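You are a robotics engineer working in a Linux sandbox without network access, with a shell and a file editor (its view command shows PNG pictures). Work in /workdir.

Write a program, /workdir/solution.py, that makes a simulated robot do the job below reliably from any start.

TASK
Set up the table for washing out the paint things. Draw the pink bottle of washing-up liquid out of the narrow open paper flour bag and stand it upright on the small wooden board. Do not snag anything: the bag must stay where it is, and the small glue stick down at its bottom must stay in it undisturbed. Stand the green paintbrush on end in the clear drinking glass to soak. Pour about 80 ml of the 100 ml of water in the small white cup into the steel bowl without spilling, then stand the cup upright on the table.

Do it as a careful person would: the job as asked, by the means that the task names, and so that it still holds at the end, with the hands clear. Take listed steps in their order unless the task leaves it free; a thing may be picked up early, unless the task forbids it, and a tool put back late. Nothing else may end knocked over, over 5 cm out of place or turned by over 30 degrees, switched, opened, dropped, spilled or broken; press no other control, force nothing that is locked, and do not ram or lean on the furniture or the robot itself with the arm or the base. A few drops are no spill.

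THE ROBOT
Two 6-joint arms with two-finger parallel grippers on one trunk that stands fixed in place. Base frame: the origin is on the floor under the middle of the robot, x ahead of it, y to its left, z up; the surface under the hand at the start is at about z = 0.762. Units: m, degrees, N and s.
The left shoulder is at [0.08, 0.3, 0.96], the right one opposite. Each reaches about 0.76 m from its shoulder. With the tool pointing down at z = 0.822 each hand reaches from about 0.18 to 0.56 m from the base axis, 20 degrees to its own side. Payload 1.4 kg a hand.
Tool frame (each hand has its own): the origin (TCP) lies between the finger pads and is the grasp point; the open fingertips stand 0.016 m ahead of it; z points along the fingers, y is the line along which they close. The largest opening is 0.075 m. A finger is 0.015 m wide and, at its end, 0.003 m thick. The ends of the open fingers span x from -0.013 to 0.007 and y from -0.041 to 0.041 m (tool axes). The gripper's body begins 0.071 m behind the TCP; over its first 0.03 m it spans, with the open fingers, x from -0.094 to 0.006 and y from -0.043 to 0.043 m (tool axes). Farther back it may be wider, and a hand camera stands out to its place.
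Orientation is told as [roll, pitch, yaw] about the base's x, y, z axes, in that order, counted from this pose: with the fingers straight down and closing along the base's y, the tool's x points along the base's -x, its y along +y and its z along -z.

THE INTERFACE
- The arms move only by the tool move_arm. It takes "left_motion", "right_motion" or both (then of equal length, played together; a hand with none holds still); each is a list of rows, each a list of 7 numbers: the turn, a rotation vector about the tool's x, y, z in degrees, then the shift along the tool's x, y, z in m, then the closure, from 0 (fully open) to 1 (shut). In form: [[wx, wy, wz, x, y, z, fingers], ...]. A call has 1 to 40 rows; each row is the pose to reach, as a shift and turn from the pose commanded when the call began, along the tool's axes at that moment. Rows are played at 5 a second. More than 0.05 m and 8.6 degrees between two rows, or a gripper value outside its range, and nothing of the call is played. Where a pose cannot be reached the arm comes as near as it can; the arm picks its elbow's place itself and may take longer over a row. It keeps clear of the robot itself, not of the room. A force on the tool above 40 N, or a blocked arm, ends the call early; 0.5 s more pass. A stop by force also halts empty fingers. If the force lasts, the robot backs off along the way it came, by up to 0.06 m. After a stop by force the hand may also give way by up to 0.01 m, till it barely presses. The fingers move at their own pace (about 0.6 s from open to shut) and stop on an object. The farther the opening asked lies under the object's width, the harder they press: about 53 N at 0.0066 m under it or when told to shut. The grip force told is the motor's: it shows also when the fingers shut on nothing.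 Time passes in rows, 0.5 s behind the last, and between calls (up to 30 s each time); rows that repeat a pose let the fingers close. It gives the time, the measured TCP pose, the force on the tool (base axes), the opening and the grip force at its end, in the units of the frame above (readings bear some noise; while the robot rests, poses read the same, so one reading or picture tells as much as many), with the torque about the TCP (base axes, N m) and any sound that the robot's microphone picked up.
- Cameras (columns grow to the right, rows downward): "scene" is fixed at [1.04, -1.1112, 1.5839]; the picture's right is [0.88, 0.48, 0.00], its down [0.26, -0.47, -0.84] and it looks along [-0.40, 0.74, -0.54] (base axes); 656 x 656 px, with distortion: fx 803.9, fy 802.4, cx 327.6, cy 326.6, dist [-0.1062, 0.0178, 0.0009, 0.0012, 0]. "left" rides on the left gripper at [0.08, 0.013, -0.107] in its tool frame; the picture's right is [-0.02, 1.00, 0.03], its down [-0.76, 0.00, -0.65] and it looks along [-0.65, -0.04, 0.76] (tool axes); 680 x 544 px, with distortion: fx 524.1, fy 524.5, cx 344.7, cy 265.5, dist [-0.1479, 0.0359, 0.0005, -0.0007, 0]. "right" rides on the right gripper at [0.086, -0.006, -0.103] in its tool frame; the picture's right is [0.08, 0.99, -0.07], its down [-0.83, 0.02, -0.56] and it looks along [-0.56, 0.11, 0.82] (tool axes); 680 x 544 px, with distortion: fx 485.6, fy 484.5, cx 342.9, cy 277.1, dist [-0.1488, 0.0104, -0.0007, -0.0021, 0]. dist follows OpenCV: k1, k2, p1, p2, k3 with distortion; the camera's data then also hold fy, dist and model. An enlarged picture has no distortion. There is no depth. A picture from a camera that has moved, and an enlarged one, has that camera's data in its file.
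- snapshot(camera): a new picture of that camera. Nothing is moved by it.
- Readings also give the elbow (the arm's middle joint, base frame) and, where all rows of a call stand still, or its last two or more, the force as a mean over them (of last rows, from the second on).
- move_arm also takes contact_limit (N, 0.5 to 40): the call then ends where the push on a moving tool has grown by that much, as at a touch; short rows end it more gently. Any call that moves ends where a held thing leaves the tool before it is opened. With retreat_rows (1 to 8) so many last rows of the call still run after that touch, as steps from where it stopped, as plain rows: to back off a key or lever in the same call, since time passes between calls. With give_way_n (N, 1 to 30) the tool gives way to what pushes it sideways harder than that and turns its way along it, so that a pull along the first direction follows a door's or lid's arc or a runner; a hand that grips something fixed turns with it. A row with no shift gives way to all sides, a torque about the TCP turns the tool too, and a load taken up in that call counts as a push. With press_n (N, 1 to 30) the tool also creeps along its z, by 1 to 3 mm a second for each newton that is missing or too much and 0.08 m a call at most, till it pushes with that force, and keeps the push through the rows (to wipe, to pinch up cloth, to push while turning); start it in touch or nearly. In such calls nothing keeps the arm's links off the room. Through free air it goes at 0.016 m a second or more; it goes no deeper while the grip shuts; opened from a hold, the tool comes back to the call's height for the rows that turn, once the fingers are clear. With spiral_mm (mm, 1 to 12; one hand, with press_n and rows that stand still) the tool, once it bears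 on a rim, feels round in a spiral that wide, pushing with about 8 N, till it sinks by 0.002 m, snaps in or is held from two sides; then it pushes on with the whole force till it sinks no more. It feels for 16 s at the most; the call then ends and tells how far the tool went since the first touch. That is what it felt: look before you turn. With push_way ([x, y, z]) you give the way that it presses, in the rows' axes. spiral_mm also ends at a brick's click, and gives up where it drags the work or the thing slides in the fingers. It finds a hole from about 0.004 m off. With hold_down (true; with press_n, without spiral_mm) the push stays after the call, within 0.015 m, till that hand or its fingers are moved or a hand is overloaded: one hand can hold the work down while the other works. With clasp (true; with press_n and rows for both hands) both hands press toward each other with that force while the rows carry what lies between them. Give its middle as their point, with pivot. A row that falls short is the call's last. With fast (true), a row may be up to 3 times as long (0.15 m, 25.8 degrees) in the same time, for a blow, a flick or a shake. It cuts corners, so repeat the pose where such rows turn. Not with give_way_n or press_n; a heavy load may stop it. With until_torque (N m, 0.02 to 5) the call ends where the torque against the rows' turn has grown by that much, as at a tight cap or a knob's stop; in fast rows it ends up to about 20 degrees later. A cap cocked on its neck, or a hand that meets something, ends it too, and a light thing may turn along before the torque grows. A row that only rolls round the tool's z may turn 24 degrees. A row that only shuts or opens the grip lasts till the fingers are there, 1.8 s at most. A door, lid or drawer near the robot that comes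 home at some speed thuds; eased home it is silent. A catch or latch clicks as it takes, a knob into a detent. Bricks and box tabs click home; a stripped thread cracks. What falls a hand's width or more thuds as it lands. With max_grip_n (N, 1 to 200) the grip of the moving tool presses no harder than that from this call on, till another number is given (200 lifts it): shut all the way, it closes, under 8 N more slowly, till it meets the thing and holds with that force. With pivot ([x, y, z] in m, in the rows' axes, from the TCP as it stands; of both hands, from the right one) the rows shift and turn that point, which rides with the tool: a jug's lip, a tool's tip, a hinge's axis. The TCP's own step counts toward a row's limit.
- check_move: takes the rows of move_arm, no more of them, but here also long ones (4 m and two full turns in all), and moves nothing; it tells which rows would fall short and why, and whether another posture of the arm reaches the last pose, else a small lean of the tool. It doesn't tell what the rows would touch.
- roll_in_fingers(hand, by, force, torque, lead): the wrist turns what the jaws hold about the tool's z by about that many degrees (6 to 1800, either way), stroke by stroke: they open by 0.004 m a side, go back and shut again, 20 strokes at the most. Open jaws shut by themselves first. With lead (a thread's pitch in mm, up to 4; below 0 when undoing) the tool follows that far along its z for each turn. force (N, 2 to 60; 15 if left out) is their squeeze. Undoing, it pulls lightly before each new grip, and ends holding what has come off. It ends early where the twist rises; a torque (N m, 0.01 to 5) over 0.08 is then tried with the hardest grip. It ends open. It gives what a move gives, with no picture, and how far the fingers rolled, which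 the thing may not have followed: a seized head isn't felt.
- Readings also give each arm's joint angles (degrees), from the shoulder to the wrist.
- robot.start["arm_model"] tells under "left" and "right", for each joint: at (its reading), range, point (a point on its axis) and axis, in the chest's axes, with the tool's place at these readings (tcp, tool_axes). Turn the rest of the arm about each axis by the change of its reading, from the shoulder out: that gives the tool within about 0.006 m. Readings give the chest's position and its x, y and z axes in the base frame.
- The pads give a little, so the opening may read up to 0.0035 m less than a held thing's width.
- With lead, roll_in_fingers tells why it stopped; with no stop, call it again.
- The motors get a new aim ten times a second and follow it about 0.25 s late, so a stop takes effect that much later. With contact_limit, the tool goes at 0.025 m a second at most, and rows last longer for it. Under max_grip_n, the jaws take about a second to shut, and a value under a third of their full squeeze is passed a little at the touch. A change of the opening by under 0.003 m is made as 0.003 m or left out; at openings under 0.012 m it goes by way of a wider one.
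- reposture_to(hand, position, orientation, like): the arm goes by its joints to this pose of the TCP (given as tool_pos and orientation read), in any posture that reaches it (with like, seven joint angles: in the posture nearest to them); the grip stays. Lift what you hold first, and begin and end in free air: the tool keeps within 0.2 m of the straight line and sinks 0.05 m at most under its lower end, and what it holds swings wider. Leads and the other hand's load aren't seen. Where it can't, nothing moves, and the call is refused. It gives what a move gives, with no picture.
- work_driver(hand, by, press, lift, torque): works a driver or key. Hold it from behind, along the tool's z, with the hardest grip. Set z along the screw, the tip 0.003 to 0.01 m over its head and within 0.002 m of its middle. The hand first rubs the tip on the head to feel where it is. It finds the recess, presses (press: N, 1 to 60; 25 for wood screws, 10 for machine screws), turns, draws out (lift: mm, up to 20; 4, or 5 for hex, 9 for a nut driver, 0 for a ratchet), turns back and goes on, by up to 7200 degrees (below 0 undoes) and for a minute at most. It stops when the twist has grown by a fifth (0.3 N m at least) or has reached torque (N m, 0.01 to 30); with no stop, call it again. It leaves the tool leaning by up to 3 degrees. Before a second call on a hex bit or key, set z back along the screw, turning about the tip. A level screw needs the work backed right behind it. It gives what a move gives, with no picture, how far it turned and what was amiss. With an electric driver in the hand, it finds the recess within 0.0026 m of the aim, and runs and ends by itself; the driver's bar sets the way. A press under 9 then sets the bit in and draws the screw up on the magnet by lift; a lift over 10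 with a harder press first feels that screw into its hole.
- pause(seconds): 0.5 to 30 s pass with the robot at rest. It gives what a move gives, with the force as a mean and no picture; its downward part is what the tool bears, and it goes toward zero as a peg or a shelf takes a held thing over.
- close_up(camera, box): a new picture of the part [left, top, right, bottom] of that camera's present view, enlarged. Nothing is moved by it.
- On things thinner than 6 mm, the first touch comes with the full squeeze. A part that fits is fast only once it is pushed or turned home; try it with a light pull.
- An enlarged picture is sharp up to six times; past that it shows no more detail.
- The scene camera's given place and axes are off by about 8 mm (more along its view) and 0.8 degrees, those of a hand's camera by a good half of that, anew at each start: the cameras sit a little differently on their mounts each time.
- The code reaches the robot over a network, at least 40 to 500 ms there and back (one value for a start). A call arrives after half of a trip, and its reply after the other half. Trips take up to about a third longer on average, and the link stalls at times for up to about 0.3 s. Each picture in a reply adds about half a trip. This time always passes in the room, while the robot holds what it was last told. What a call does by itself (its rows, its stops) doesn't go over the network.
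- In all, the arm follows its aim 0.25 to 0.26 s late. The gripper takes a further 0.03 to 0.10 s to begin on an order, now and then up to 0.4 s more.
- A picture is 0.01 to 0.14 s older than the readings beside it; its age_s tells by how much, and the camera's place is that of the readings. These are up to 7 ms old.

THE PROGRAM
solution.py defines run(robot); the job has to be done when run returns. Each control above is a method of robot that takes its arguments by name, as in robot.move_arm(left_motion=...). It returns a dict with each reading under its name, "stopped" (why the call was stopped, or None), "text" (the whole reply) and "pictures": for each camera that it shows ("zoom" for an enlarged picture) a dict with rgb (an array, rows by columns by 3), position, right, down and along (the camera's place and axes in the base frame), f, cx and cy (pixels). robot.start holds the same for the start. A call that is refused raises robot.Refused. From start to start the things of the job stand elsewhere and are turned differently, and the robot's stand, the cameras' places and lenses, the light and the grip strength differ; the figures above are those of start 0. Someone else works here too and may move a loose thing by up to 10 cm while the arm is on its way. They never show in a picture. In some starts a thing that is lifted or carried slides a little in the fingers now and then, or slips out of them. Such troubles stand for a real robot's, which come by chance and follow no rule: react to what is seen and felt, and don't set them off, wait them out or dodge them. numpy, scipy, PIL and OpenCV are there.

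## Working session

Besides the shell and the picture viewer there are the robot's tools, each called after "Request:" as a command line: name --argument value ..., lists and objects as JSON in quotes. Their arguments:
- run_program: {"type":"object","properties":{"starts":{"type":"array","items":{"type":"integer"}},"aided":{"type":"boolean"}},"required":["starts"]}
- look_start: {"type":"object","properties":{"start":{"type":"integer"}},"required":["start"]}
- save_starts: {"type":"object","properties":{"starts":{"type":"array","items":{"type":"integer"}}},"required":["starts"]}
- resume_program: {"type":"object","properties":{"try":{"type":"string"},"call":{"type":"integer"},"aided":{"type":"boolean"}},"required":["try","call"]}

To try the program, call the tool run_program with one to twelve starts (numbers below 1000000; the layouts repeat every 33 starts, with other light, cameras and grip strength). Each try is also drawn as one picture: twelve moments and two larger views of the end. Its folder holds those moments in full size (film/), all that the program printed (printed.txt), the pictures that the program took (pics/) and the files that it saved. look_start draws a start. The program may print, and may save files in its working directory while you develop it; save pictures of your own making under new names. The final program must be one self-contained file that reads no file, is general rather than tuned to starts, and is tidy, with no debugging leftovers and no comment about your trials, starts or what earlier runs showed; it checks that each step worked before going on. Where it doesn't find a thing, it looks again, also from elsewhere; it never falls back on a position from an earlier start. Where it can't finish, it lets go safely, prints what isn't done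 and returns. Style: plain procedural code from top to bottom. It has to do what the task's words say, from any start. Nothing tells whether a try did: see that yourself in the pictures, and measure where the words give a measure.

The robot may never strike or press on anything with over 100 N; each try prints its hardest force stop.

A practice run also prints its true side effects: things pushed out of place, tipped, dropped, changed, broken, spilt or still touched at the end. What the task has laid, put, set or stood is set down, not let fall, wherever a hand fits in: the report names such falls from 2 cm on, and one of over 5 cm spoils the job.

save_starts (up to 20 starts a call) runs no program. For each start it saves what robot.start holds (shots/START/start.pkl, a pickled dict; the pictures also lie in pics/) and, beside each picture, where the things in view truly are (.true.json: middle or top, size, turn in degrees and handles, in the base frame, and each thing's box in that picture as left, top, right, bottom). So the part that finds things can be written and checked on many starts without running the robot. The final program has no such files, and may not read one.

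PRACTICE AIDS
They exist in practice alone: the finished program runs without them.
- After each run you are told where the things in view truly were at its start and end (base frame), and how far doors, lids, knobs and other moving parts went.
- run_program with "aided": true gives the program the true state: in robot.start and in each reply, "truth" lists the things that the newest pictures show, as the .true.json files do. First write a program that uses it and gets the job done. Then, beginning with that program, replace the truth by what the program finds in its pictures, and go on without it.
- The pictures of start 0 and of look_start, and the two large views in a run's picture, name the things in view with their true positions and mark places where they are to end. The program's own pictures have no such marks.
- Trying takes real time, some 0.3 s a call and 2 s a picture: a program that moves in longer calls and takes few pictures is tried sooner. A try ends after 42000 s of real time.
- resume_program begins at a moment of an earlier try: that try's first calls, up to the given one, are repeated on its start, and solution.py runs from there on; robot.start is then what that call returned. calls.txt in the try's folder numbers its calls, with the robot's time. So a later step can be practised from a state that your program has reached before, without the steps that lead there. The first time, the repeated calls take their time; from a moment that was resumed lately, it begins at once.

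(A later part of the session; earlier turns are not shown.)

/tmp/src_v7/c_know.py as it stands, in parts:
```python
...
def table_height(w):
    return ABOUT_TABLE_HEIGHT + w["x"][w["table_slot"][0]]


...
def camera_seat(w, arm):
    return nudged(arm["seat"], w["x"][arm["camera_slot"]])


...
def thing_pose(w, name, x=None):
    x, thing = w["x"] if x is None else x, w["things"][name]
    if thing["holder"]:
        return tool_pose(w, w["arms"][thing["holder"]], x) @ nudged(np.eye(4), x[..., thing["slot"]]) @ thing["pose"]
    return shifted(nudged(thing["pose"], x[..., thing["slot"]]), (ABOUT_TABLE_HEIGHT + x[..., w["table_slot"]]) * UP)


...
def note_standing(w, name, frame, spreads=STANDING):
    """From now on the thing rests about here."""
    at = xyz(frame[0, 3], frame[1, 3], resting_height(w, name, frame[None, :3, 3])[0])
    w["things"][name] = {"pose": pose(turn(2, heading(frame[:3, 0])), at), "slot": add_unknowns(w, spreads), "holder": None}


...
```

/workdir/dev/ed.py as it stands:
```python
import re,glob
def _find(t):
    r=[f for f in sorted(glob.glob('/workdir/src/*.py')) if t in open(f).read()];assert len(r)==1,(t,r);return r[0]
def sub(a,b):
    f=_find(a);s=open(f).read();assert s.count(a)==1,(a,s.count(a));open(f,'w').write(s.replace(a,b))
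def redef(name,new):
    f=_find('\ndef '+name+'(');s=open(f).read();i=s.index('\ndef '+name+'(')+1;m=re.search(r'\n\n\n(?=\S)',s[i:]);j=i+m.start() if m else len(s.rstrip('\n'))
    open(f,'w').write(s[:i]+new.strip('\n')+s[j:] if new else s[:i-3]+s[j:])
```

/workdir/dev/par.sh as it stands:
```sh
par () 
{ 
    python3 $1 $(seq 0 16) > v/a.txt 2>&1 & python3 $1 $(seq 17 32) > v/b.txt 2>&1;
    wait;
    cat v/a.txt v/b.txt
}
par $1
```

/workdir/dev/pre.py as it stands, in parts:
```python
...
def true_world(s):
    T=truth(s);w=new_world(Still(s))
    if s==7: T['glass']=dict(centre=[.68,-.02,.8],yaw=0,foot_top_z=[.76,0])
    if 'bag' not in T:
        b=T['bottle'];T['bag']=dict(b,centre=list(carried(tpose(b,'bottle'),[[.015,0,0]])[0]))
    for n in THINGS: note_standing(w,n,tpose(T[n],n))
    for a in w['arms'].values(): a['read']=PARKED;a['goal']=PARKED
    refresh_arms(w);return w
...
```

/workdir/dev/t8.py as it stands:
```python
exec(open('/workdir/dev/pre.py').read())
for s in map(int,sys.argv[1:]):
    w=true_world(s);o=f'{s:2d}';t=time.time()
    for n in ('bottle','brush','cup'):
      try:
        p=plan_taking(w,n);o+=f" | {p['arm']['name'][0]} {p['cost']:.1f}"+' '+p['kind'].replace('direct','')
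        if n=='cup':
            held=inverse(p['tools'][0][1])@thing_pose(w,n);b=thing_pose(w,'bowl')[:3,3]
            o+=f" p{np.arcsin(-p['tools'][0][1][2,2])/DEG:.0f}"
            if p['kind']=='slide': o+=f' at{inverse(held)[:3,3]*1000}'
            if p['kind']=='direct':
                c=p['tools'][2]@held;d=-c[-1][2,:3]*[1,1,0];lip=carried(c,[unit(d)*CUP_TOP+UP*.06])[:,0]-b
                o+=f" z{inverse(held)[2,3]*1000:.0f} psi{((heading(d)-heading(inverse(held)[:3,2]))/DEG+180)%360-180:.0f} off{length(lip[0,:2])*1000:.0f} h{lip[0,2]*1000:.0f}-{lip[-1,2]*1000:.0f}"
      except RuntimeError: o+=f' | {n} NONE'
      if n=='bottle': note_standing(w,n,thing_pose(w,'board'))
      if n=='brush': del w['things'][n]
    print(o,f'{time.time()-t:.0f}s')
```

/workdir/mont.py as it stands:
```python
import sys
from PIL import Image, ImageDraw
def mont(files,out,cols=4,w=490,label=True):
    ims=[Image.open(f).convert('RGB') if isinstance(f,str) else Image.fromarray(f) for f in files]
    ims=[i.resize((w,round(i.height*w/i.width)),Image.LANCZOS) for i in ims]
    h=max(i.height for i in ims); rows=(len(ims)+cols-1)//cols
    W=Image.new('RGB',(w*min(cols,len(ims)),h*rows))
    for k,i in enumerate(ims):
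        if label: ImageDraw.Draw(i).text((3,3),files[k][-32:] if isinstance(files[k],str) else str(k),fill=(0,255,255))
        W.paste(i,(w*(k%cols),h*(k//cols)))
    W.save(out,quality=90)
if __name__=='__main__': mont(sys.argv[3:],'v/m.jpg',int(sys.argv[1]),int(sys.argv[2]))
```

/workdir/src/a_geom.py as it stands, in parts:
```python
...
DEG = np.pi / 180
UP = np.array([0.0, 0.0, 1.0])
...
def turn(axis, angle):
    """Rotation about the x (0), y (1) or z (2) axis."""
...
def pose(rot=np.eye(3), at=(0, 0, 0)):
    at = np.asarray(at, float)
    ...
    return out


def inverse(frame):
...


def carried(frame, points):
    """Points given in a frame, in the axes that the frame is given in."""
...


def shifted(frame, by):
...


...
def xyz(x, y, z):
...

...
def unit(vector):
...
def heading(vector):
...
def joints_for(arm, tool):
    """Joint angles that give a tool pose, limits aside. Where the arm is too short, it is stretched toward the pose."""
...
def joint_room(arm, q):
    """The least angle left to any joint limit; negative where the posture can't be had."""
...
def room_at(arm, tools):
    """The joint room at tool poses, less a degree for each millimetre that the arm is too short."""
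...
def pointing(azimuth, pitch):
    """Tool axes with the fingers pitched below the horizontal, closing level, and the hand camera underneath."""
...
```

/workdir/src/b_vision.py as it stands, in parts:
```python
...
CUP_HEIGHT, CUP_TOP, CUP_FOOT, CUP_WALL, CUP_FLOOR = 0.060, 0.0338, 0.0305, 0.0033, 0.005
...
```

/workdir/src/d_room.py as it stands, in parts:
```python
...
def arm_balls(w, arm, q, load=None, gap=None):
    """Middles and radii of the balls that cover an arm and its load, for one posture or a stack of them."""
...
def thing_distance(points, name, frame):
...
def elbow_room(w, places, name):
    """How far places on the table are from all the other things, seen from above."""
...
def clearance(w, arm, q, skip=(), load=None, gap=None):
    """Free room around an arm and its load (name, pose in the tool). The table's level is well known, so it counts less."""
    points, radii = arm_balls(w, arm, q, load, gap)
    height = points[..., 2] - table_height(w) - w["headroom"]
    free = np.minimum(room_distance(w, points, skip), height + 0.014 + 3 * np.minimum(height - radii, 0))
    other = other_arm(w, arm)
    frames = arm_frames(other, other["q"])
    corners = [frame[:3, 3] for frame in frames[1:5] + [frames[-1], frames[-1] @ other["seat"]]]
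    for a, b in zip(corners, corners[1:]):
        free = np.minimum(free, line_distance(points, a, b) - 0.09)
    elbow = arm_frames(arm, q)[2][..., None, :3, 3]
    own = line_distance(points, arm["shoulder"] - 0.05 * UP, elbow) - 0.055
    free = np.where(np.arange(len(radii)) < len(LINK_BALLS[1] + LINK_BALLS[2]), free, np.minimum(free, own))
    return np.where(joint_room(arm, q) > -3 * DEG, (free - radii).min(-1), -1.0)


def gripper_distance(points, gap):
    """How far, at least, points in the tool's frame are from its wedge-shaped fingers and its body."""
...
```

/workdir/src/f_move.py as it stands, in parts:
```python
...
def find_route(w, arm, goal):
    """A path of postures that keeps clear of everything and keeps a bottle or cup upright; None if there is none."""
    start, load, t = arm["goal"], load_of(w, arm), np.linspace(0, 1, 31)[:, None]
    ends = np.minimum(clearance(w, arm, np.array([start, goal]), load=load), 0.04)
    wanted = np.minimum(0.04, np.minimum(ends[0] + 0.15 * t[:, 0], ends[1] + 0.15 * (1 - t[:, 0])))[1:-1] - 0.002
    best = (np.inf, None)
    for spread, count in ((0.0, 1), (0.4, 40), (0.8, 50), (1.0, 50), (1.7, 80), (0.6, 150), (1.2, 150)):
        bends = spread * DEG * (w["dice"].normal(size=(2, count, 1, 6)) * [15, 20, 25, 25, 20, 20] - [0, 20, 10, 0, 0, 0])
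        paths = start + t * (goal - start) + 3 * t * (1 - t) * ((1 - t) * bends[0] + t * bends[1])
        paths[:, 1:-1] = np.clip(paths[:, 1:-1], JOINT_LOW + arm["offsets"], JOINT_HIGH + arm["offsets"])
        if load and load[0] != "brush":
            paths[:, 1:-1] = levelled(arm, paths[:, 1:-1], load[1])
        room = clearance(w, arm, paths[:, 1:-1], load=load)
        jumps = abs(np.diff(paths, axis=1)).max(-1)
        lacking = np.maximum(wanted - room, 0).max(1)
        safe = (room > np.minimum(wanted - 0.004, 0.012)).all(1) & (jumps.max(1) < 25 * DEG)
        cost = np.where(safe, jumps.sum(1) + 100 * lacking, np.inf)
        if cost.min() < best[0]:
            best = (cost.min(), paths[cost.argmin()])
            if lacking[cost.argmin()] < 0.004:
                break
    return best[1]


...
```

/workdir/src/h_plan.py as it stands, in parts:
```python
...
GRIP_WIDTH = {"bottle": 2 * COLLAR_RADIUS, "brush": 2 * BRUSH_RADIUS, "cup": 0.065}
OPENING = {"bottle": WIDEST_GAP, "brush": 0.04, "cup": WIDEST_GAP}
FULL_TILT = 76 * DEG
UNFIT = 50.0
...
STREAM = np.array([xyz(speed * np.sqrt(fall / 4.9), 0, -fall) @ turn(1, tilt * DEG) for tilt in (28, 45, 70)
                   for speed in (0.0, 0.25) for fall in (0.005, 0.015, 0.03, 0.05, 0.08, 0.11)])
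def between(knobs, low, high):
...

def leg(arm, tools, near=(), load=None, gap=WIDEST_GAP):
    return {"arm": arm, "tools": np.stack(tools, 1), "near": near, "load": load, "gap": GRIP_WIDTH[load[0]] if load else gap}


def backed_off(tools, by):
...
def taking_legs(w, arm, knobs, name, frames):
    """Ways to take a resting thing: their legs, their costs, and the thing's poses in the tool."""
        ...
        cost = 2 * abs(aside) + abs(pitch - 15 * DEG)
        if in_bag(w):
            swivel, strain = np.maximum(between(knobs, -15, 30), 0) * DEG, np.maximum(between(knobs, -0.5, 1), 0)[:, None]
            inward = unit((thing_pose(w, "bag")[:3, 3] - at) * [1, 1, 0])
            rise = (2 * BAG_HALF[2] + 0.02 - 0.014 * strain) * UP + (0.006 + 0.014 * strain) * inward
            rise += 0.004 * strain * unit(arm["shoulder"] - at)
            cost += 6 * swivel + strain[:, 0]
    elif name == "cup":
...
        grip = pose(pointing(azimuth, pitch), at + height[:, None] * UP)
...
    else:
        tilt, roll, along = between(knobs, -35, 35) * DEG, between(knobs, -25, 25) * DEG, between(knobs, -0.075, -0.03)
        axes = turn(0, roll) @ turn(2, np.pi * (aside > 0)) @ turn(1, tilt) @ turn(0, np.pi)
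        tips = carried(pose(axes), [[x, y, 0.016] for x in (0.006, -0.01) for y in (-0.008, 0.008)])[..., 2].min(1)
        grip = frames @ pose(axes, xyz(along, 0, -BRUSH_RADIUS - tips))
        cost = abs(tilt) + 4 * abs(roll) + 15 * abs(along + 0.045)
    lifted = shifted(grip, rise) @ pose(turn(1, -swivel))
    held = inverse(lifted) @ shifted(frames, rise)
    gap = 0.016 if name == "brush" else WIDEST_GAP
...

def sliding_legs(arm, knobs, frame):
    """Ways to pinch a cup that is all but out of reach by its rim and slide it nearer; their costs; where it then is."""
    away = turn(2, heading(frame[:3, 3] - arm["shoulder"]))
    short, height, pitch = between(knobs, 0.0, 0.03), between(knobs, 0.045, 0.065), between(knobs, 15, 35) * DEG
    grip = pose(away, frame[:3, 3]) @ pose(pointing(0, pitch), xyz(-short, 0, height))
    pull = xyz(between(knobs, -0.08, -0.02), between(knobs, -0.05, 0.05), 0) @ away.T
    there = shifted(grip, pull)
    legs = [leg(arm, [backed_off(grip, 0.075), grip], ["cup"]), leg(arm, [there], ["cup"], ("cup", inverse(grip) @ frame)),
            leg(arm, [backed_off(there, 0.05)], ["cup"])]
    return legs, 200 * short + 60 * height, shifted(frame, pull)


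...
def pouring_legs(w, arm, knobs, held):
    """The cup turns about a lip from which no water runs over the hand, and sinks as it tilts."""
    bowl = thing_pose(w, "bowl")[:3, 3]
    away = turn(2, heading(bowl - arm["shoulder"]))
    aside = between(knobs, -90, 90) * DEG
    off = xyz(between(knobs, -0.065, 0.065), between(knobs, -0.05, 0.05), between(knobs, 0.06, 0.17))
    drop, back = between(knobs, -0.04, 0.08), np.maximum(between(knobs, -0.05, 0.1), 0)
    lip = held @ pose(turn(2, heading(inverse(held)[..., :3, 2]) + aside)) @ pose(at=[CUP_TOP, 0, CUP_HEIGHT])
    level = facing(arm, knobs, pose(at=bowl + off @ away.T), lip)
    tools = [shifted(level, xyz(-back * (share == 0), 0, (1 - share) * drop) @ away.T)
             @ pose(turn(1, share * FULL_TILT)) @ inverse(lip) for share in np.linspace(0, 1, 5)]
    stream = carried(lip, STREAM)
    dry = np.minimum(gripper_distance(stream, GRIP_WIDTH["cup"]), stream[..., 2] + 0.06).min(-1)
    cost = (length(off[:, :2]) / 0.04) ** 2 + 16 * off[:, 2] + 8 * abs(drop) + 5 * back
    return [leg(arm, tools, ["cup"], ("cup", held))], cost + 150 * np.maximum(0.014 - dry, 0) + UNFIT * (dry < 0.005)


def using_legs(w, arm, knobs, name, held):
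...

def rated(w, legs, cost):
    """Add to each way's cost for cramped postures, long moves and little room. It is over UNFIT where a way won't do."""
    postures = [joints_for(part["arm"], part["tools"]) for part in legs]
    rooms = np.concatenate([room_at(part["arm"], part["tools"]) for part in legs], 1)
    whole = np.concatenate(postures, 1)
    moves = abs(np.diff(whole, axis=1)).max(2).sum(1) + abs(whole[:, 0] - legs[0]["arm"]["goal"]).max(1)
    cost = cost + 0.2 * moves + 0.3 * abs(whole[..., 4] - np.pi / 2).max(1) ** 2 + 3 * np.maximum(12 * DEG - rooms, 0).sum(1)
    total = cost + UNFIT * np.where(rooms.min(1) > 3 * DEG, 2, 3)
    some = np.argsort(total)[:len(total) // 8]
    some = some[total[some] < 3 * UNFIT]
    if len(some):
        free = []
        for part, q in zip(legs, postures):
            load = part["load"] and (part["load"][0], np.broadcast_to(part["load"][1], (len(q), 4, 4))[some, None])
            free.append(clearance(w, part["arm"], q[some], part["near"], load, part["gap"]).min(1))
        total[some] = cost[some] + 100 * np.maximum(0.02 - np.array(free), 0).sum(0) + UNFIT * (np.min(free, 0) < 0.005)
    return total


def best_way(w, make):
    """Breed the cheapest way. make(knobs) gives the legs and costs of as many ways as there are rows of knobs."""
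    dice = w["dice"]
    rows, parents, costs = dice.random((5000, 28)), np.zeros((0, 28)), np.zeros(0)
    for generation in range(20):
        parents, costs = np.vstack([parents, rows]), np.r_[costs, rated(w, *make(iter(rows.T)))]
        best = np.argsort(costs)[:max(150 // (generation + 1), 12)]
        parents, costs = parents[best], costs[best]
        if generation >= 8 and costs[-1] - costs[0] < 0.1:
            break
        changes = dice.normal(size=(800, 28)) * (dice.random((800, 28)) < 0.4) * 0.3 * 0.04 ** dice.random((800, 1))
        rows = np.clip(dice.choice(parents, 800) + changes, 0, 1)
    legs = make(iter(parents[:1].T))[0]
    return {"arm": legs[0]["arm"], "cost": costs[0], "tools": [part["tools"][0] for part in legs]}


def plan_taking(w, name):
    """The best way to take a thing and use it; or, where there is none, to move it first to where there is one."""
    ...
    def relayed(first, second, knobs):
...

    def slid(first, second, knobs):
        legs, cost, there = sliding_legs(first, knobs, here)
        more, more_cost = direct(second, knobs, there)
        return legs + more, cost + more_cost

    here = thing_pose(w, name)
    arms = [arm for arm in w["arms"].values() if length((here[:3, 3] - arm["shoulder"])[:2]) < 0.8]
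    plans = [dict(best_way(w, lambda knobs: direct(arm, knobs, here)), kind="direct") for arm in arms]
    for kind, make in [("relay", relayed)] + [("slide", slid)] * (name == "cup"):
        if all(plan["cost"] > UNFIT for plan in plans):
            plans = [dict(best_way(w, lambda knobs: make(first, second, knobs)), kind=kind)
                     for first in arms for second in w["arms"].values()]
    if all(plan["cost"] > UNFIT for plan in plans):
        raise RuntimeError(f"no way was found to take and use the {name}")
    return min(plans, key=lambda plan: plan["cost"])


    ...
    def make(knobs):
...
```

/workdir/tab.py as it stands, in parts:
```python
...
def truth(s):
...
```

```bash
cd /workdir && cat > /tmp/e.py <<'E'
exec(open('/workdir/dev/ed.py').read())
sub('FULL_TILT = 76 * DEG','FULL_TILT = 72 * DEG')
sub('''    off = xyz(between(knobs, -0.065, 0.065)''','''    off = xyz(between(knobs, -0.075, 0.05)''')
sub('''cost + 150 * np.maximum(0.014 - dry, 0) + UNFIT * (dry < 0.005)''','''cost + lack(dry, 0.014, 0.005)''')
sub('''def leg(arm''','''def lack(have, enough, least):
    """The cost of having less room than is enough; over UNFIT for less than the least."""
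    share = np.maximum(enough - have, 0) / (enough - least)
    return 1.5 * share + (share > 1) * (UNFIT + 10 * share)


def leg(arm''')
redef('rated','''
def rated(w, legs, cost):
    """Add to each way's cost for cramped postures, long moves and little room. It is over UNFIT where a way won't do."""
    postures = [joints_for(part["arm"], part["tools"]) for part in legs]
    whole = np.concatenate(postures, 1)
    moves = abs(np.diff(whole, axis=1)).max(2).sum(1) + abs(whole[:, 0] - legs[0]["arm"]["goal"]).max(1)
    rooms = np.concatenate([room_at(part["arm"], part["tools"]) for part in legs], 1)
    cost = cost + 0.2 * moves + 0.3 * abs(whole[..., 4] - np.pi / 2).max(1) ** 2
    cost += 3 * np.maximum(12 * DEG - rooms, 0).sum(1) + lack(rooms.min(1), 12 * DEG, 3 * DEG)
    some = np.argsort(cost)[:len(cost) // 8]
    total = np.full(len(cost), np.inf)
    total[some] = cost[some]
    for part, q in zip(legs, postures):
        load = part["load"] and (part["load"][0], np.broadcast_to(part["load"][1], (len(q), 4, 4))[some, None])
        total[some] += lack(clearance(w, part["arm"], q[some], part["near"], load, part["gap"]).min(1), 0.02, 0.005)
    return total
''')
redef('best_way','''
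def best_way(w, make):
    """Breed the cheapest way. make(knobs) gives the legs and costs of as many ways as there are rows of knobs."""
    dice, size = w["dice"], (600, 32)
    rows, parents, costs = dice.random((5000, 32)), np.zeros((0, 32)), np.zeros(0)
    for generation in range(40):
        parents, costs = np.vstack([parents, rows]), np.r_[costs, rated(w, *make(iter(rows.T)))]
        best = np.argsort(costs)[:max(200 // (generation + 1), 25)]
        parents, costs = parents[best], costs[best]
        if costs[-1] < 1.03 * costs[0]:
            break
        mother, father, stranger = dice.choice(parents, (3, size[0]))
        changes = dice.normal(size=size) * (dice.random(size) < 0.25) * 0.3 * 0.02 ** dice.random((size[0], 1))
        rows = np.clip(mother + changes + dice.random((size[0], 1)) ** 2 * (father - stranger), 0, 1)
    legs = make(iter(parents[:1].T))[0]
    return {"arm": legs[0]["arm"], "cost": costs[0], "tools": [part["tools"][0] for part in legs]}
''')
sub('''    return np.where(joint_room(arm, q) > -3 * DEG, (free - radii).min(-1), -1.0)''','''    return (free - radii).min(-1)''')
sub('''        safe = (room > np.minimum(wanted - 0.004, 0.012)).all(1) & (jumps.max(1) < 25 * DEG)
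''','''        safe = (room > np.minimum(wanted - 0.004, 0.012)).all(1) & (jumps.max(1) < 25 * DEG)
        safe &= joint_room(arm, paths).min(1) > -3 * DEG
''')
E
python3 /tmp/e.py;  bash dev/par.sh dev/t8.py
```

```text
 0 | l 2.0  | r 7.4  | r 8.3  p33 z37 psi-61 off61 h125-96 7s
 1 | r 2.0  | r 1.8  | r 2.4  p35 z38 psi-43 off5 h109-83 3s
 2 | l 2.0  | r 2.0  | r 2.8  p39 z38 psi-40 off9 h99-90 6s
 3 | r 2.0  | r 1.6  | r 3.0  p44 z38 psi-38 off8 h97-92 2s
 4 | l 2.0  | r 2.2  | r 2.5  p38 z38 psi-28 off5 h101-84 4s
 5 | l 2.1  | r 4.3  | cup NONE 11s
 6 | l 2.0  | r 2.3  | r 2.4  p35 z39 psi-43 off4 h107-79 4s
 7 | l 2.0  | r 1.6  | r 3.3  p34 z37 psi-49 off14 h116-88 4s
 8 | r 2.0  | r 1.7  | r 2.8  p37 z38 psi-43 off7 h102-88 5s
 9 | l 2.0  | r 2.3  | r 13.2 slide p24 at[10.28 -7.99 54.58] 15s
10 | r 2.2  | r 2.4  | r 2.7  p36 z37 psi39 off6 h108-82 3s
11 | l 2.1  | l 1.7  | r 3.5  p36 z36 psi-44 off20 h105-94 4s
12 | r 2.0  | r 6.5 relay | r 2.5  p35 z38 psi-21 off7 h102-61 10s
13 | l 2.2  | l 4.1  | r 11.6 slide p25 at[-0.71  0.75 62.56] 10s
14 | l 2.1  | l 2.1  | r 3.0  p39 z38 psi36 off6 h120-74 7s
15 | r 2.0  | r 1.7  | r 3.0  p37 z39 psi-41 off14 h103-100 4s
16 | l 2.1  | r 2.7  | r 2.6  p34 z38 psi-45 off7 h108-83 4s
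17 | l 2.0  | r 3.3  | cup NONE 22s
18 | l 5.6  | l 2.5  | r 2.8  p35 z40 psi24 off6 h130-67 5s
19 | r 2.0  | r 2.2  | r 2.9  p34 z38 psi40 off8 h122-82 5s
20 | l 2.0  | r 1.8  | r 3.8  p34 z37 psi-51 off19 h124-93 3s
21 | l 2.1  | r 2.1  | r 3.6  p35 z38 psi52 off23 h108-108 3s
22 | l 2.0  | r 1.6  | r 3.1  p36 z38 psi-43 off16 h105-97 5s
23 | r 2.0  | r 2.3  | r 2.7  p37 z36 psi43 off16 h98-96 3s
24 | r 2.0  | r 1.7  | r 2.7  p36 z37 psi44 off12 h105-86 3s
25 | l 2.0  | r 2.0  | r 3.2  p39 z39 psi-32 off5 h104-73 4s
26 | l 2.2  | l 2.0  | r 3.0  p35 z38 psi43 off4 h108-97 4s
27 | l 2.2  | r 3.4  | r 4.0  p29 z41 psi37 off7 h113-89 4s
28 | r 2.2  | r 1.5  | r 3.4  p35 z37 psi47 off20 h118-87 3s
29 | l 2.1  | r 6.2 relay | cup NONE 16s
30 | l 2.1  | l 1.6  | r 2.6  p34 z37 psi-44 off6 h108-78 4s
31 | l 2.0  | l 3.9  | l 11.9 relay p39 14s
32 | l 2.0  | r 1.6  | r 3.2  p35 z37 psi-46 off27 h117-87 4s
```

```bash
cd /workdir && cat > /tmp/e.py <<'E'
exec(open('/workdir/dev/ed.py').read())
redef('sliding_legs','''
def sliding_legs(w, arm, knobs):
    """Ways to pinch a cup that is all but out of reach by its rim and slide it nearer."""
    frame = thing_pose(w, "cup")
    away = turn(2, heading(frame[:3, 3] - arm["shoulder"]))
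    short, height, pitch = between(knobs, 0.0, 0.028), between(knobs, 0.045, 0.066), between(knobs, 15, 35) * DEG
    grip = pose(away, frame[:3, 3]) @ pose(pointing(0, pitch), xyz(-short, 0, height))
    pull = xyz(between(knobs, -0.1, -0.02), between(knobs, -0.06, 0.06), 0)
    there, held = shifted(grip, pull @ away.T), inverse(grip) @ frame
    legs = [leg(arm, [backed_off(grip, 0.075), grip], ["cup"]), leg(arm, [(grip + there) / 2, there], ["cup"], ("cup", held)),
            leg(arm, [there, backed_off(there, 0.07)], ["cup"])]
    cramped = np.maximum(0.065 - elbow_room(w, (there @ held)[:, :3, 3], "cup"), 0)
    return legs, 200 * short + 60 * height + 30 * (pull[:, 0] + cramped) + 10 * abs(pull[:, 1])
''')
sub('''    def slid(first, second, knobs):
        legs, cost, there = sliding_legs(first, knobs, here)
        more, more_cost = direct(second, knobs, there)
        return legs + more, cost + more_cost

''','')
sub('''    for kind, make in [("relay", relayed)] + [("slide", slid)] * (name == "cup"):
        if all(plan["cost"] > UNFIT for plan in plans):
            plans = [dict(best_way(w, lambda knobs: make(first, second, knobs)), kind=kind)
                     for first in arms for second in w["arms"].values()]
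''','''    if all(plan["cost"] > UNFIT for plan in plans):
        plans = [dict(best_way(w, lambda knobs: relayed(first, second, knobs)), kind="relay")
                 for first in arms for second in w["arms"].values()]
    if all(plan["cost"] > UNFIT for plan in plans) and name == "cup":
        plans = [dict(best_way(w, lambda knobs: sliding_legs(w, arm, knobs)), kind="slide") for arm in arms]
''')
sub('''    return {"arm": legs[0]["arm"], "cost"''','''    w["legs"] = [dict(part, arm=part["arm"]["name"]) for part in legs]  #DBG
    return {"arm": legs[0]["arm"], "cost"''')
E
python3 /tmp/e.py; cat > dev/t12.py <<'E'
exec(open('/workdir/dev/pre.py').read())
def show(w,p):
    print('cost',p['cost'])
    for l in w['legs']:
        a=w['arms'][l['arm']];t=l['tools'][0];q=joints_for(a,t);ld=l['load'] and (l['load'][0],l['load'][1].reshape(4,4))
        print('  room',room_at(a,t)/DEG,'free',1000*clearance(w,a,q,l['near'],ld,l['gap']),'q',q[-1]/DEG)
    held=inverse(p['tools'][0][1])@thing_pose(w,'cup');print('  grip',inverse(held)[:3,3]*1000,np.arcsin(-p['tools'][0][1][2,2])/DEG)
    c=p['tools'][2]@held;d=-c[-1][2,:3]*[1,1,0];lip=carried(c,[unit(d)*CUP_TOP+UP*.06])[:,0]-thing_pose(w,'bowl')[:3,3]
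    print('  psi',((heading(d)-heading(inverse(held)[:3,2]))/DEG+180)%360-180,lip[[1,-1]]*1000)
def direct(k):
    legs,cost,held=taking_legs(w,a,k,'cup',thing_pose(w,'cup'));m,c=using_legs(w,a,k,'cup',held);return legs+m,cost+c
for s in (5,17,29,29,0):
    w=true_world(s);a=w['arms']['right'];note_standing(w,'bottle',thing_pose(w,'board'));del w['things']['brush'];print(s);w['dice']=np.random.default_rng()
    show(w,best_way(w,(lambda k:sliding_legs(w,a,k)) if s in(5,17) else direct))
E
python3 dev/t12.py
```

```text
5
cost 9.686536176134515
  room [59.89 13.  ] free [39.03 15.04] q [ 9.34 84.84 30.   -6.1  89.96  0.14]
  room [34.98 48.13] free [10. 10.] q [ 13.31  67.88  65.13 -24.24  93.73   1.42]
  room [48.13 54.36] free [15.04 12.4 ] q [ 13.84  49.85  92.58 -33.64  94.23   1.59]
  grip [16.8  -9.19 65.84] 17.859284147633634
  psi -170.3592040744328 [[ 11.45 237.49  95.47]
 [ 11.45 237.49  95.47]]
17
cost 76.40697922205928
  room [57.47 10.13] free [19.96 -1.91] q [22.71 84.37 27.13  1.81 89.88  0.32]
  room [42.95 58.42] free [10. 10.] q [ 22.13  59.58  78.09 -24.36  89.35   0.09]
  room [58.42 58.12] free [10.74 53.96] q [ 22.02  42.43 100.77 -29.88  89.24   0.05]
  grip [-7.73 22.85 64.95] 22.492675173025777
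  psi -89.22417415610386 [[-118.42  177.86  100.78]
 [-118.42  177.86  100.78]]
29
cost 80.52013857693231
  room [45.49 50.36] free [60.56 14.5 ] q [ -6.84  40.96 116.16 -37.64 120.28  15.27]
  room [57.71] free [53.] q [ -6.83  34.28 115.38 -30.19 120.29  15.27]
  room [52.59 23.52 28.31 32.7  35.6 ] free [20.12 34.2  40.41 46.73 44.49] q [ 10.01  68.22  52.6  -19.31 117.49 -69.29]
  grip [-0.  0. 56.] 24.46594951923092
  psi 87.71531572425476 [[-61.2   41.58 166.16]
 [-61.2   41.58 146.45]]
29
cost 78.60848316769574
  room [36.72 42.74] free [60.92 14.72] q [-14.22  39.24 121.48 -45.26  92.62   0.96]
  room [50.57] free [53.] q [-14.2   32.05 120.84 -37.43  92.64   0.97]
  room [67.57 13.01 20.02 25.2  28.41] free [ 9.75  6.06  6.56 12.21  8.49] q [  5.87  73.95  45.41 -11.21 111.99 -70.4 ]
  grip [-0.    0.   55.94] 24.5815507207146
  psi 80.28308573211484 [[-50.28   4.03 111.74]
 [-50.28   4.03 103.22]]
0
cost 8.127630276764215
  room [70.98 62.75] free [29.38 16.28] q [ 15.09  55.25  84.62 -15.21  86.03  -2.38]
  room [66.59] free [34.96] q [15.07 50.32 83.59 -9.26 86.01 -2.39]
  room [27.18 14.3  12.95 14.38 17.46] free [26.73 24.82 21.42 20.8  23.75] q [ 10.94  70.72  34.46  25.98 123.01 -64.34]
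  grip [ 0.   -0.   36.37] 33.72606157191921
  psi 62.1927943371945 [[-67.98   3.24 165.74]
 [-67.98   3.24 123.82]]
```

```bash
cd /workdir && sed -i 's/aside = between(knobs, -90, 90) \* DEG/aside = between(knobs, -64, 64) * DEG + BACK/' src/h_plan.py && python3 - <<'E'
s=open('/workdir/dev/t12.py').read()
s=s[:s.index('for s in (5')]+'''
for s,BACK in ((17,0),(29,0),(29,np.pi),(0,np.pi),(32,np.pi)):
    w=true_world(s);a=w['arms']['right'];note_standing(w,'bottle',thing_pose(w,'board'));del w['things']['brush'];print(s,BACK);w['dice']=np.random.default_rng()
    p=best_way(w,(lambda k:sliding_legs(w,a,k)) if s in(5,17) else direct);show(w,p)
    if s==17:
        P,r=arm_balls(w,a,joints_for(a,p['tools'][0][1]))
        for n in w['things']: d=thing_distance(P,n,thing_pose(w,n))-r;print(n,d.min(),d.argmin(),len(r))
        print((P[:,2]-r).min()-table_height(w),camera_seat(w,a)[:3,3]*1000)
print(np.array([camera_seat(w,a)[:3,3]*1000 for w in map(true_world,range(12)) for a in w['arms'].values()]).T)
'''
open('/workdir/dev/t12.py','w').write(s)
E
python3 dev/t12.py
```

```text
17 0
cost 199.63195055827816
  room [57.02  9.77] free [20.97 -1.22] q [22.72 84.59 26.77  3.35 89.88  0.32]
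  room [49.23 60.15] free [2.97 2.97] q [ 22.63  55.13  87.43 -27.85  89.8    0.29]
  room [60.15 56.37] free [ 2.97 53.59] q [ 22.59  38.42 107.92 -31.63  89.76   0.27]
  grip [-8.72 25.78 59.62] 23.885602136718624
  psi -20.366734118081098 [[-141.7   173.16  102.34]
 [-141.7   173.16  102.34]]
bag -0.0012635399411896776 30 52
bowl 0.049117546177772614 27 52
board 0.23073699180626472 26 52
bottle 0.2740048612132279 32 52
cup 0.0045985947720418655 14 52
glass 0.21289178244893014 3 52
-0.0027564072428692965 [ 86.08  -6.4  -98.25]
29 0
cost 119.73139043117546
  room [37.35 41.71] free [66.28  6.75] q [-26.08  47.38  97.39  -4.38  43.71 -40.58]
  room [41.73] free [52.19] q [-26.05  42.12  96.07   2.18  43.73 -40.54]
  room [-17.42 -23.47 -26.04 -25.74 -22.75] free [41.27 37.   43.   53.87 56.29] q [  1.58  72.84  21.87  35.94 119.45 -66.21]
  grip [ 0.    0.   36.36] 31.415374626598307
  psi 60.83028188510997 [[-75.34 -48.35 191.43]
 [-75.34 -48.35 164.69]]
29 3.141592653589793
cost 79.63792862832425
  room [42.98 51.12] free [69.7  20.64] q [-20.23  39.21 117.44 -36.88  70.46 -10.8 ]
  room [58.56] free [53.] q [-20.2   32.56 116.44 -29.24  70.48 -10.78]
  room [12.73 16.57 32.12 37.08 31.37] free [ 9.09 22.47 26.73 25.61 15.77] q [  3.73  81.25  51.32 -56.63 104.15 -64.33]
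  grip [-0.    0.   55.86] 27.007756983912405
  psi 117.46018211017292 [[-47.38  -1.65 131.48]
 [-47.38  -1.65 133.4 ]]
0 3.141592653589793
cost 73.47354805020456
  room [55.45 40.29] free [19.99 21.5 ] q [ 18.09  61.5   57.29  22.15 101.29  13.57]
  room [35.72] free [26.48] q [ 18.07  59.06  52.72  29.15 101.28  13.56]
  room [49.53 12.62 46.58 55.59 29.96] free [ 9.73 24.28 35.03 52.33 51.84] q [ -3.62  57.28  84.69 -58.04  74.26  54.59]
  grip [-0.    0.   55.15] 48.700355154353666
  psi -123.76910503849396 [[-74.62  -5.35 132.79]
 [-74.62  -5.35 162.79]]
32 3.141592653589793
cost 6.056928233715023
  room [41.36 41.79] free [57.84 53.05] q [-37.06  15.26 133.21  -2.12  93.05   3.51]
  room [45.68] free [53.] q [-36.99   9.1  129.32   7.94  93.09   3.57]
  room [16.65 19.12 51.94 57.71 26.25] free [19.94 48.91 50.12 39.89 29.04] q [ -1.99  57.32  91.04 -61.75 120.16 -52.26]
  grip [-0.   -0.   55.42] 55.57752305922617
  psi 126.41640012480309 [[-24.87   8.44 149.65]
 [-24.87   8.44 127.33]]
[[  80.91   91.37   89.76   81.42   86.37   86.2    82.66   84.96   86.25   89.04   89.83   72.03   82.4    86.39   82.87   76.11   78.55   78.34   82.43   80.9    77.61   85.92   79.23   82.24]
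 [  16.54   -8.44    3.99   -7.88   12.05   -4.73   11.    -10.76    6.13   -7.56    5.86   -2.89    1.63   -5.79   14.04   -7.27   10.41   -6.4     7.2    -2.22   15.75   -4.02    0.13  -15.14]
 [-109.13 -109.93 -103.07 -102.07 -102.56  -96.21 -108.13 -108.68 -100.32 -105.39 -104.73  -95.35 -104.9  -107.9  -103.78 -102.13  -94.08 -103.92 -108.39 -102.3   -97.95 -106.36  -97.96 -105.58]]
```

```bash
cd /workdir && cat > /tmp/e.py <<'E'
exec(open('/workdir/dev/ed.py').read())
sub('aside = between(knobs, -64, 64) * DEG + BACK','aside = between(knobs, -85, 85) * DEG')
sub('''        pitch, height = between(knobs, 22, 70) * DEG, between(knobs, 0.027, 0.056)
        grip = pose(pointing(azimuth, pitch), at + height[:, None] * UP)
        cost = 0.3 * abs(aside) + abs(pitch - 35 * DEG) + 30 * abs(height - 0.038)''','''        pitch, height = between(knobs, 22, 70) * DEG, between(knobs, 0.027, 0.056)
        short = np.maximum(between(knobs, -0.006, 0.011), 0)
        grip = pose(turn(2, azimuth), at) @ pose(pointing(0, pitch), xyz(-short, 0, height))
        cost = 0.3 * abs(aside) + abs(pitch - 35 * DEG) + 30 * abs(height - 0.038) + (short / 0.007) ** 2''')
sub('''    grip = pose(away, frame[:3, 3]) @ pose(pointing(0, pitch), xyz(-short, 0, height))''','''    grip = pose(away @ turn(2, between(knobs, -30, 30) * DEG), frame[:3, 3]) @ pose(pointing(0, pitch), xyz(-short, 0, height))''')
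sub('''    dry = np.minimum(gripper_distance(stream, GRIP_WIDTH["cup"]), stream[..., 2] + 0.06).min(-1)
''','''    dry = gripper_distance(carried(lip, STREAM), GRIP_WIDTH["cup"]).min(-1)
''')
sub('''    stream = carried(lip, STREAM)
''','')
sub('''cost + lack(dry, 0.014, 0.005)''','''cost + lack(dry - 0.02 * abs(aside) * (dry < 0.005), 0.014, 0.005)''')
E
python3 /tmp/e.py; sed -i 's/for s,BACK in .*/for s,BACK in ((17,0),(29,0),(29,0),(0,0),(9,0),(13,0),(31,0)):/; $d' dev/t12.py; python3 dev/t12.py; python3 -c "
from tab import truth
print(truth(17).get('bag'))"; python3 mont.py 2 656 shots/17/pics/000_scene.png shots/29/pics/000_scene.png
```

```text
17 0
cost 13.029907188131297
  room [55.18  3.47] free [30.23  5.87] q [20.8  86.71 21.87  5.4  81.46 -3.3 ]
  room [28.35 41.65] free [10. 10.] q [ 20.68  68.75  58.65 -13.41  81.35  -3.35]
  room [41.65 66.07] free [14.65 44.65] q [ 19.47  49.55  86.45 -21.93  80.24  -3.85]
  grip [-10.17  20.89  65.37] 22.925611588856803
  psi 86.96724165444539 [[-83.07 189.77 101.27]
 [-83.07 189.77 101.27]]
bag 0.005821838351597448 32 52
bowl 0.04015181360809754 27 52
board 0.23607842893962164 12 52
bottle 0.2819874740304855 32 52
cup 0.004893283898274316 11 52
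glass 0.19981158122740156 3 52
0.0006471333527229284 [ 86.08  -6.4  -98.25]
29 0
cost 72.27833662835235
  room [27.89 31.48] free [63.97 14.69] q [-29.18  49.13  91.06   7.7   33.48 -52.38]
  room [31.5] free [53.] q [-29.14  44.34  89.37  14.14  33.5  -52.32]
  room [15.79 17.88 21.35 25.   28.07] free [4.91 4.11 4.66 8.69 9.  ] q [-9.67 70.76 45.07  2.7  65.71 69.41]
  grip [-8.49 -3.45 49.45] 27.192569224568626
  psi -70.62902334829421 [[-63.29 -16.84 116.62]
 [-63.29 -16.84  98.19]]
29 0
cost 11.287972873692587
  room [41.48 52.64] free [68.5  14.42] q [-12.33  39.55 118.51 -35.36  99.2    5.45]
  room [57.33] free [53.] q [-12.31  32.72 117.67 -27.69  99.21   5.46]
  room [40.16 12.21 12.3  14.8  18.35] free [ 9.62  8.9  11.67 11.87 17.22] q [-9.47 72.66 35.35 14.85 57.85 65.77]
  grip [-6.84  6.16 38.61] 31.40659669041184
  psi -69.36063755458991 [[-74.2   -5.09 151.28]
 [-74.2   -5.09 119.87]]
0 0
cost 6.851697755556981
  room [62.54 63.93] free [37.34 15.79] q [ 15.92  52.16  91.7  -24.07  89.75   0.14]
  room [70.08] free [35.68] q [ 15.9   46.91  90.8  -17.92  89.74   0.13]
  room [15.88 13.45 12.69 13.04 14.25] free [18.46 16.57 17.75 21.11 16.84] q [-6.34 74.82 31.25 21.88 64.29 68.12]
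  grip [ 1.64 -5.03 49.03] 28.937050624547606
  psi -61.838549171225225 [[-40.49 -20.24 106.64]
 [-40.49 -20.24  96.8 ]]
9 0
cost 7.162282402089213
  room [58.52 13.72] free [53.6  13.36] q [37.1  83.27 30.72 -0.18 89.42  0.34]
  room [12.18] free [17.89] q [37.06 79.54 29.18  5.09 89.39  0.32]
  room [18.22 14.62 12.91 12.73 13.55] free [27.35 23.48 24.79 31.94 40.32] q [ 9.55 72.11 30.55 27.43 72.67 70.88]
  grip [ 8.68 -6.66 55.96] 23.100806757002474
  psi -56.47962892236359 [[-13.5   -8.77 110.98]
 [-13.5   -8.77 104.56]]
13 0
cost 5.1230125033562395
  room [56.87 14.75] free [64.18 14.  ] q [-2.63 81.72 31.75  5.39 89.46 -0.34]
  room [11.93] free [53.] q [-2.63 78.61 28.93 11.32 89.46 -0.33]
  room [24.85 21.6  20.16 19.18 17.88] free [21.75 20.11 19.86 25.59 28.03] q [ 26.12  70.86  34.88  32.07 111.3  -69.09]
  grip [-5.76  5.96 50.11] 27.975173245354075
  psi 50.51733109342507 [[ -9.89  -0.49 101.83]
 [ -9.89  -0.49  82.43]]
31 0
cost 5.2573212047996165
  room [58.98 17.62] free [60.95 14.4 ] q [29.73 80.73 34.62  0.3  88.24 -0.33]
  room [15.72] free [48.78] q [29.7  77.15 32.72  5.78 88.21 -0.34]
  room [20.54 17.23 16.24 15.56 13.75] free [16.2  15.41 14.93 20.65 16.04] q [ 2.87 74.35 30.75 32.82 72.34 70.64]
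  grip [ 2.81  2.96 56.  ] 24.876339425930293
  psi -48.86701962448518 [[-7.18 -3.12 89.56]
 [-7.18 -3.12 67.08]]
{'name': 'bag of flour', 'centre': [0.646, 0.084, 0.847], 'size': [0.121, 0.081, 0.188], 'yaw': -93.0, 'tilt': 0, 'foot_top_z': [0.753, 0.941], 'box': [660, 368, 699, 471]}
```

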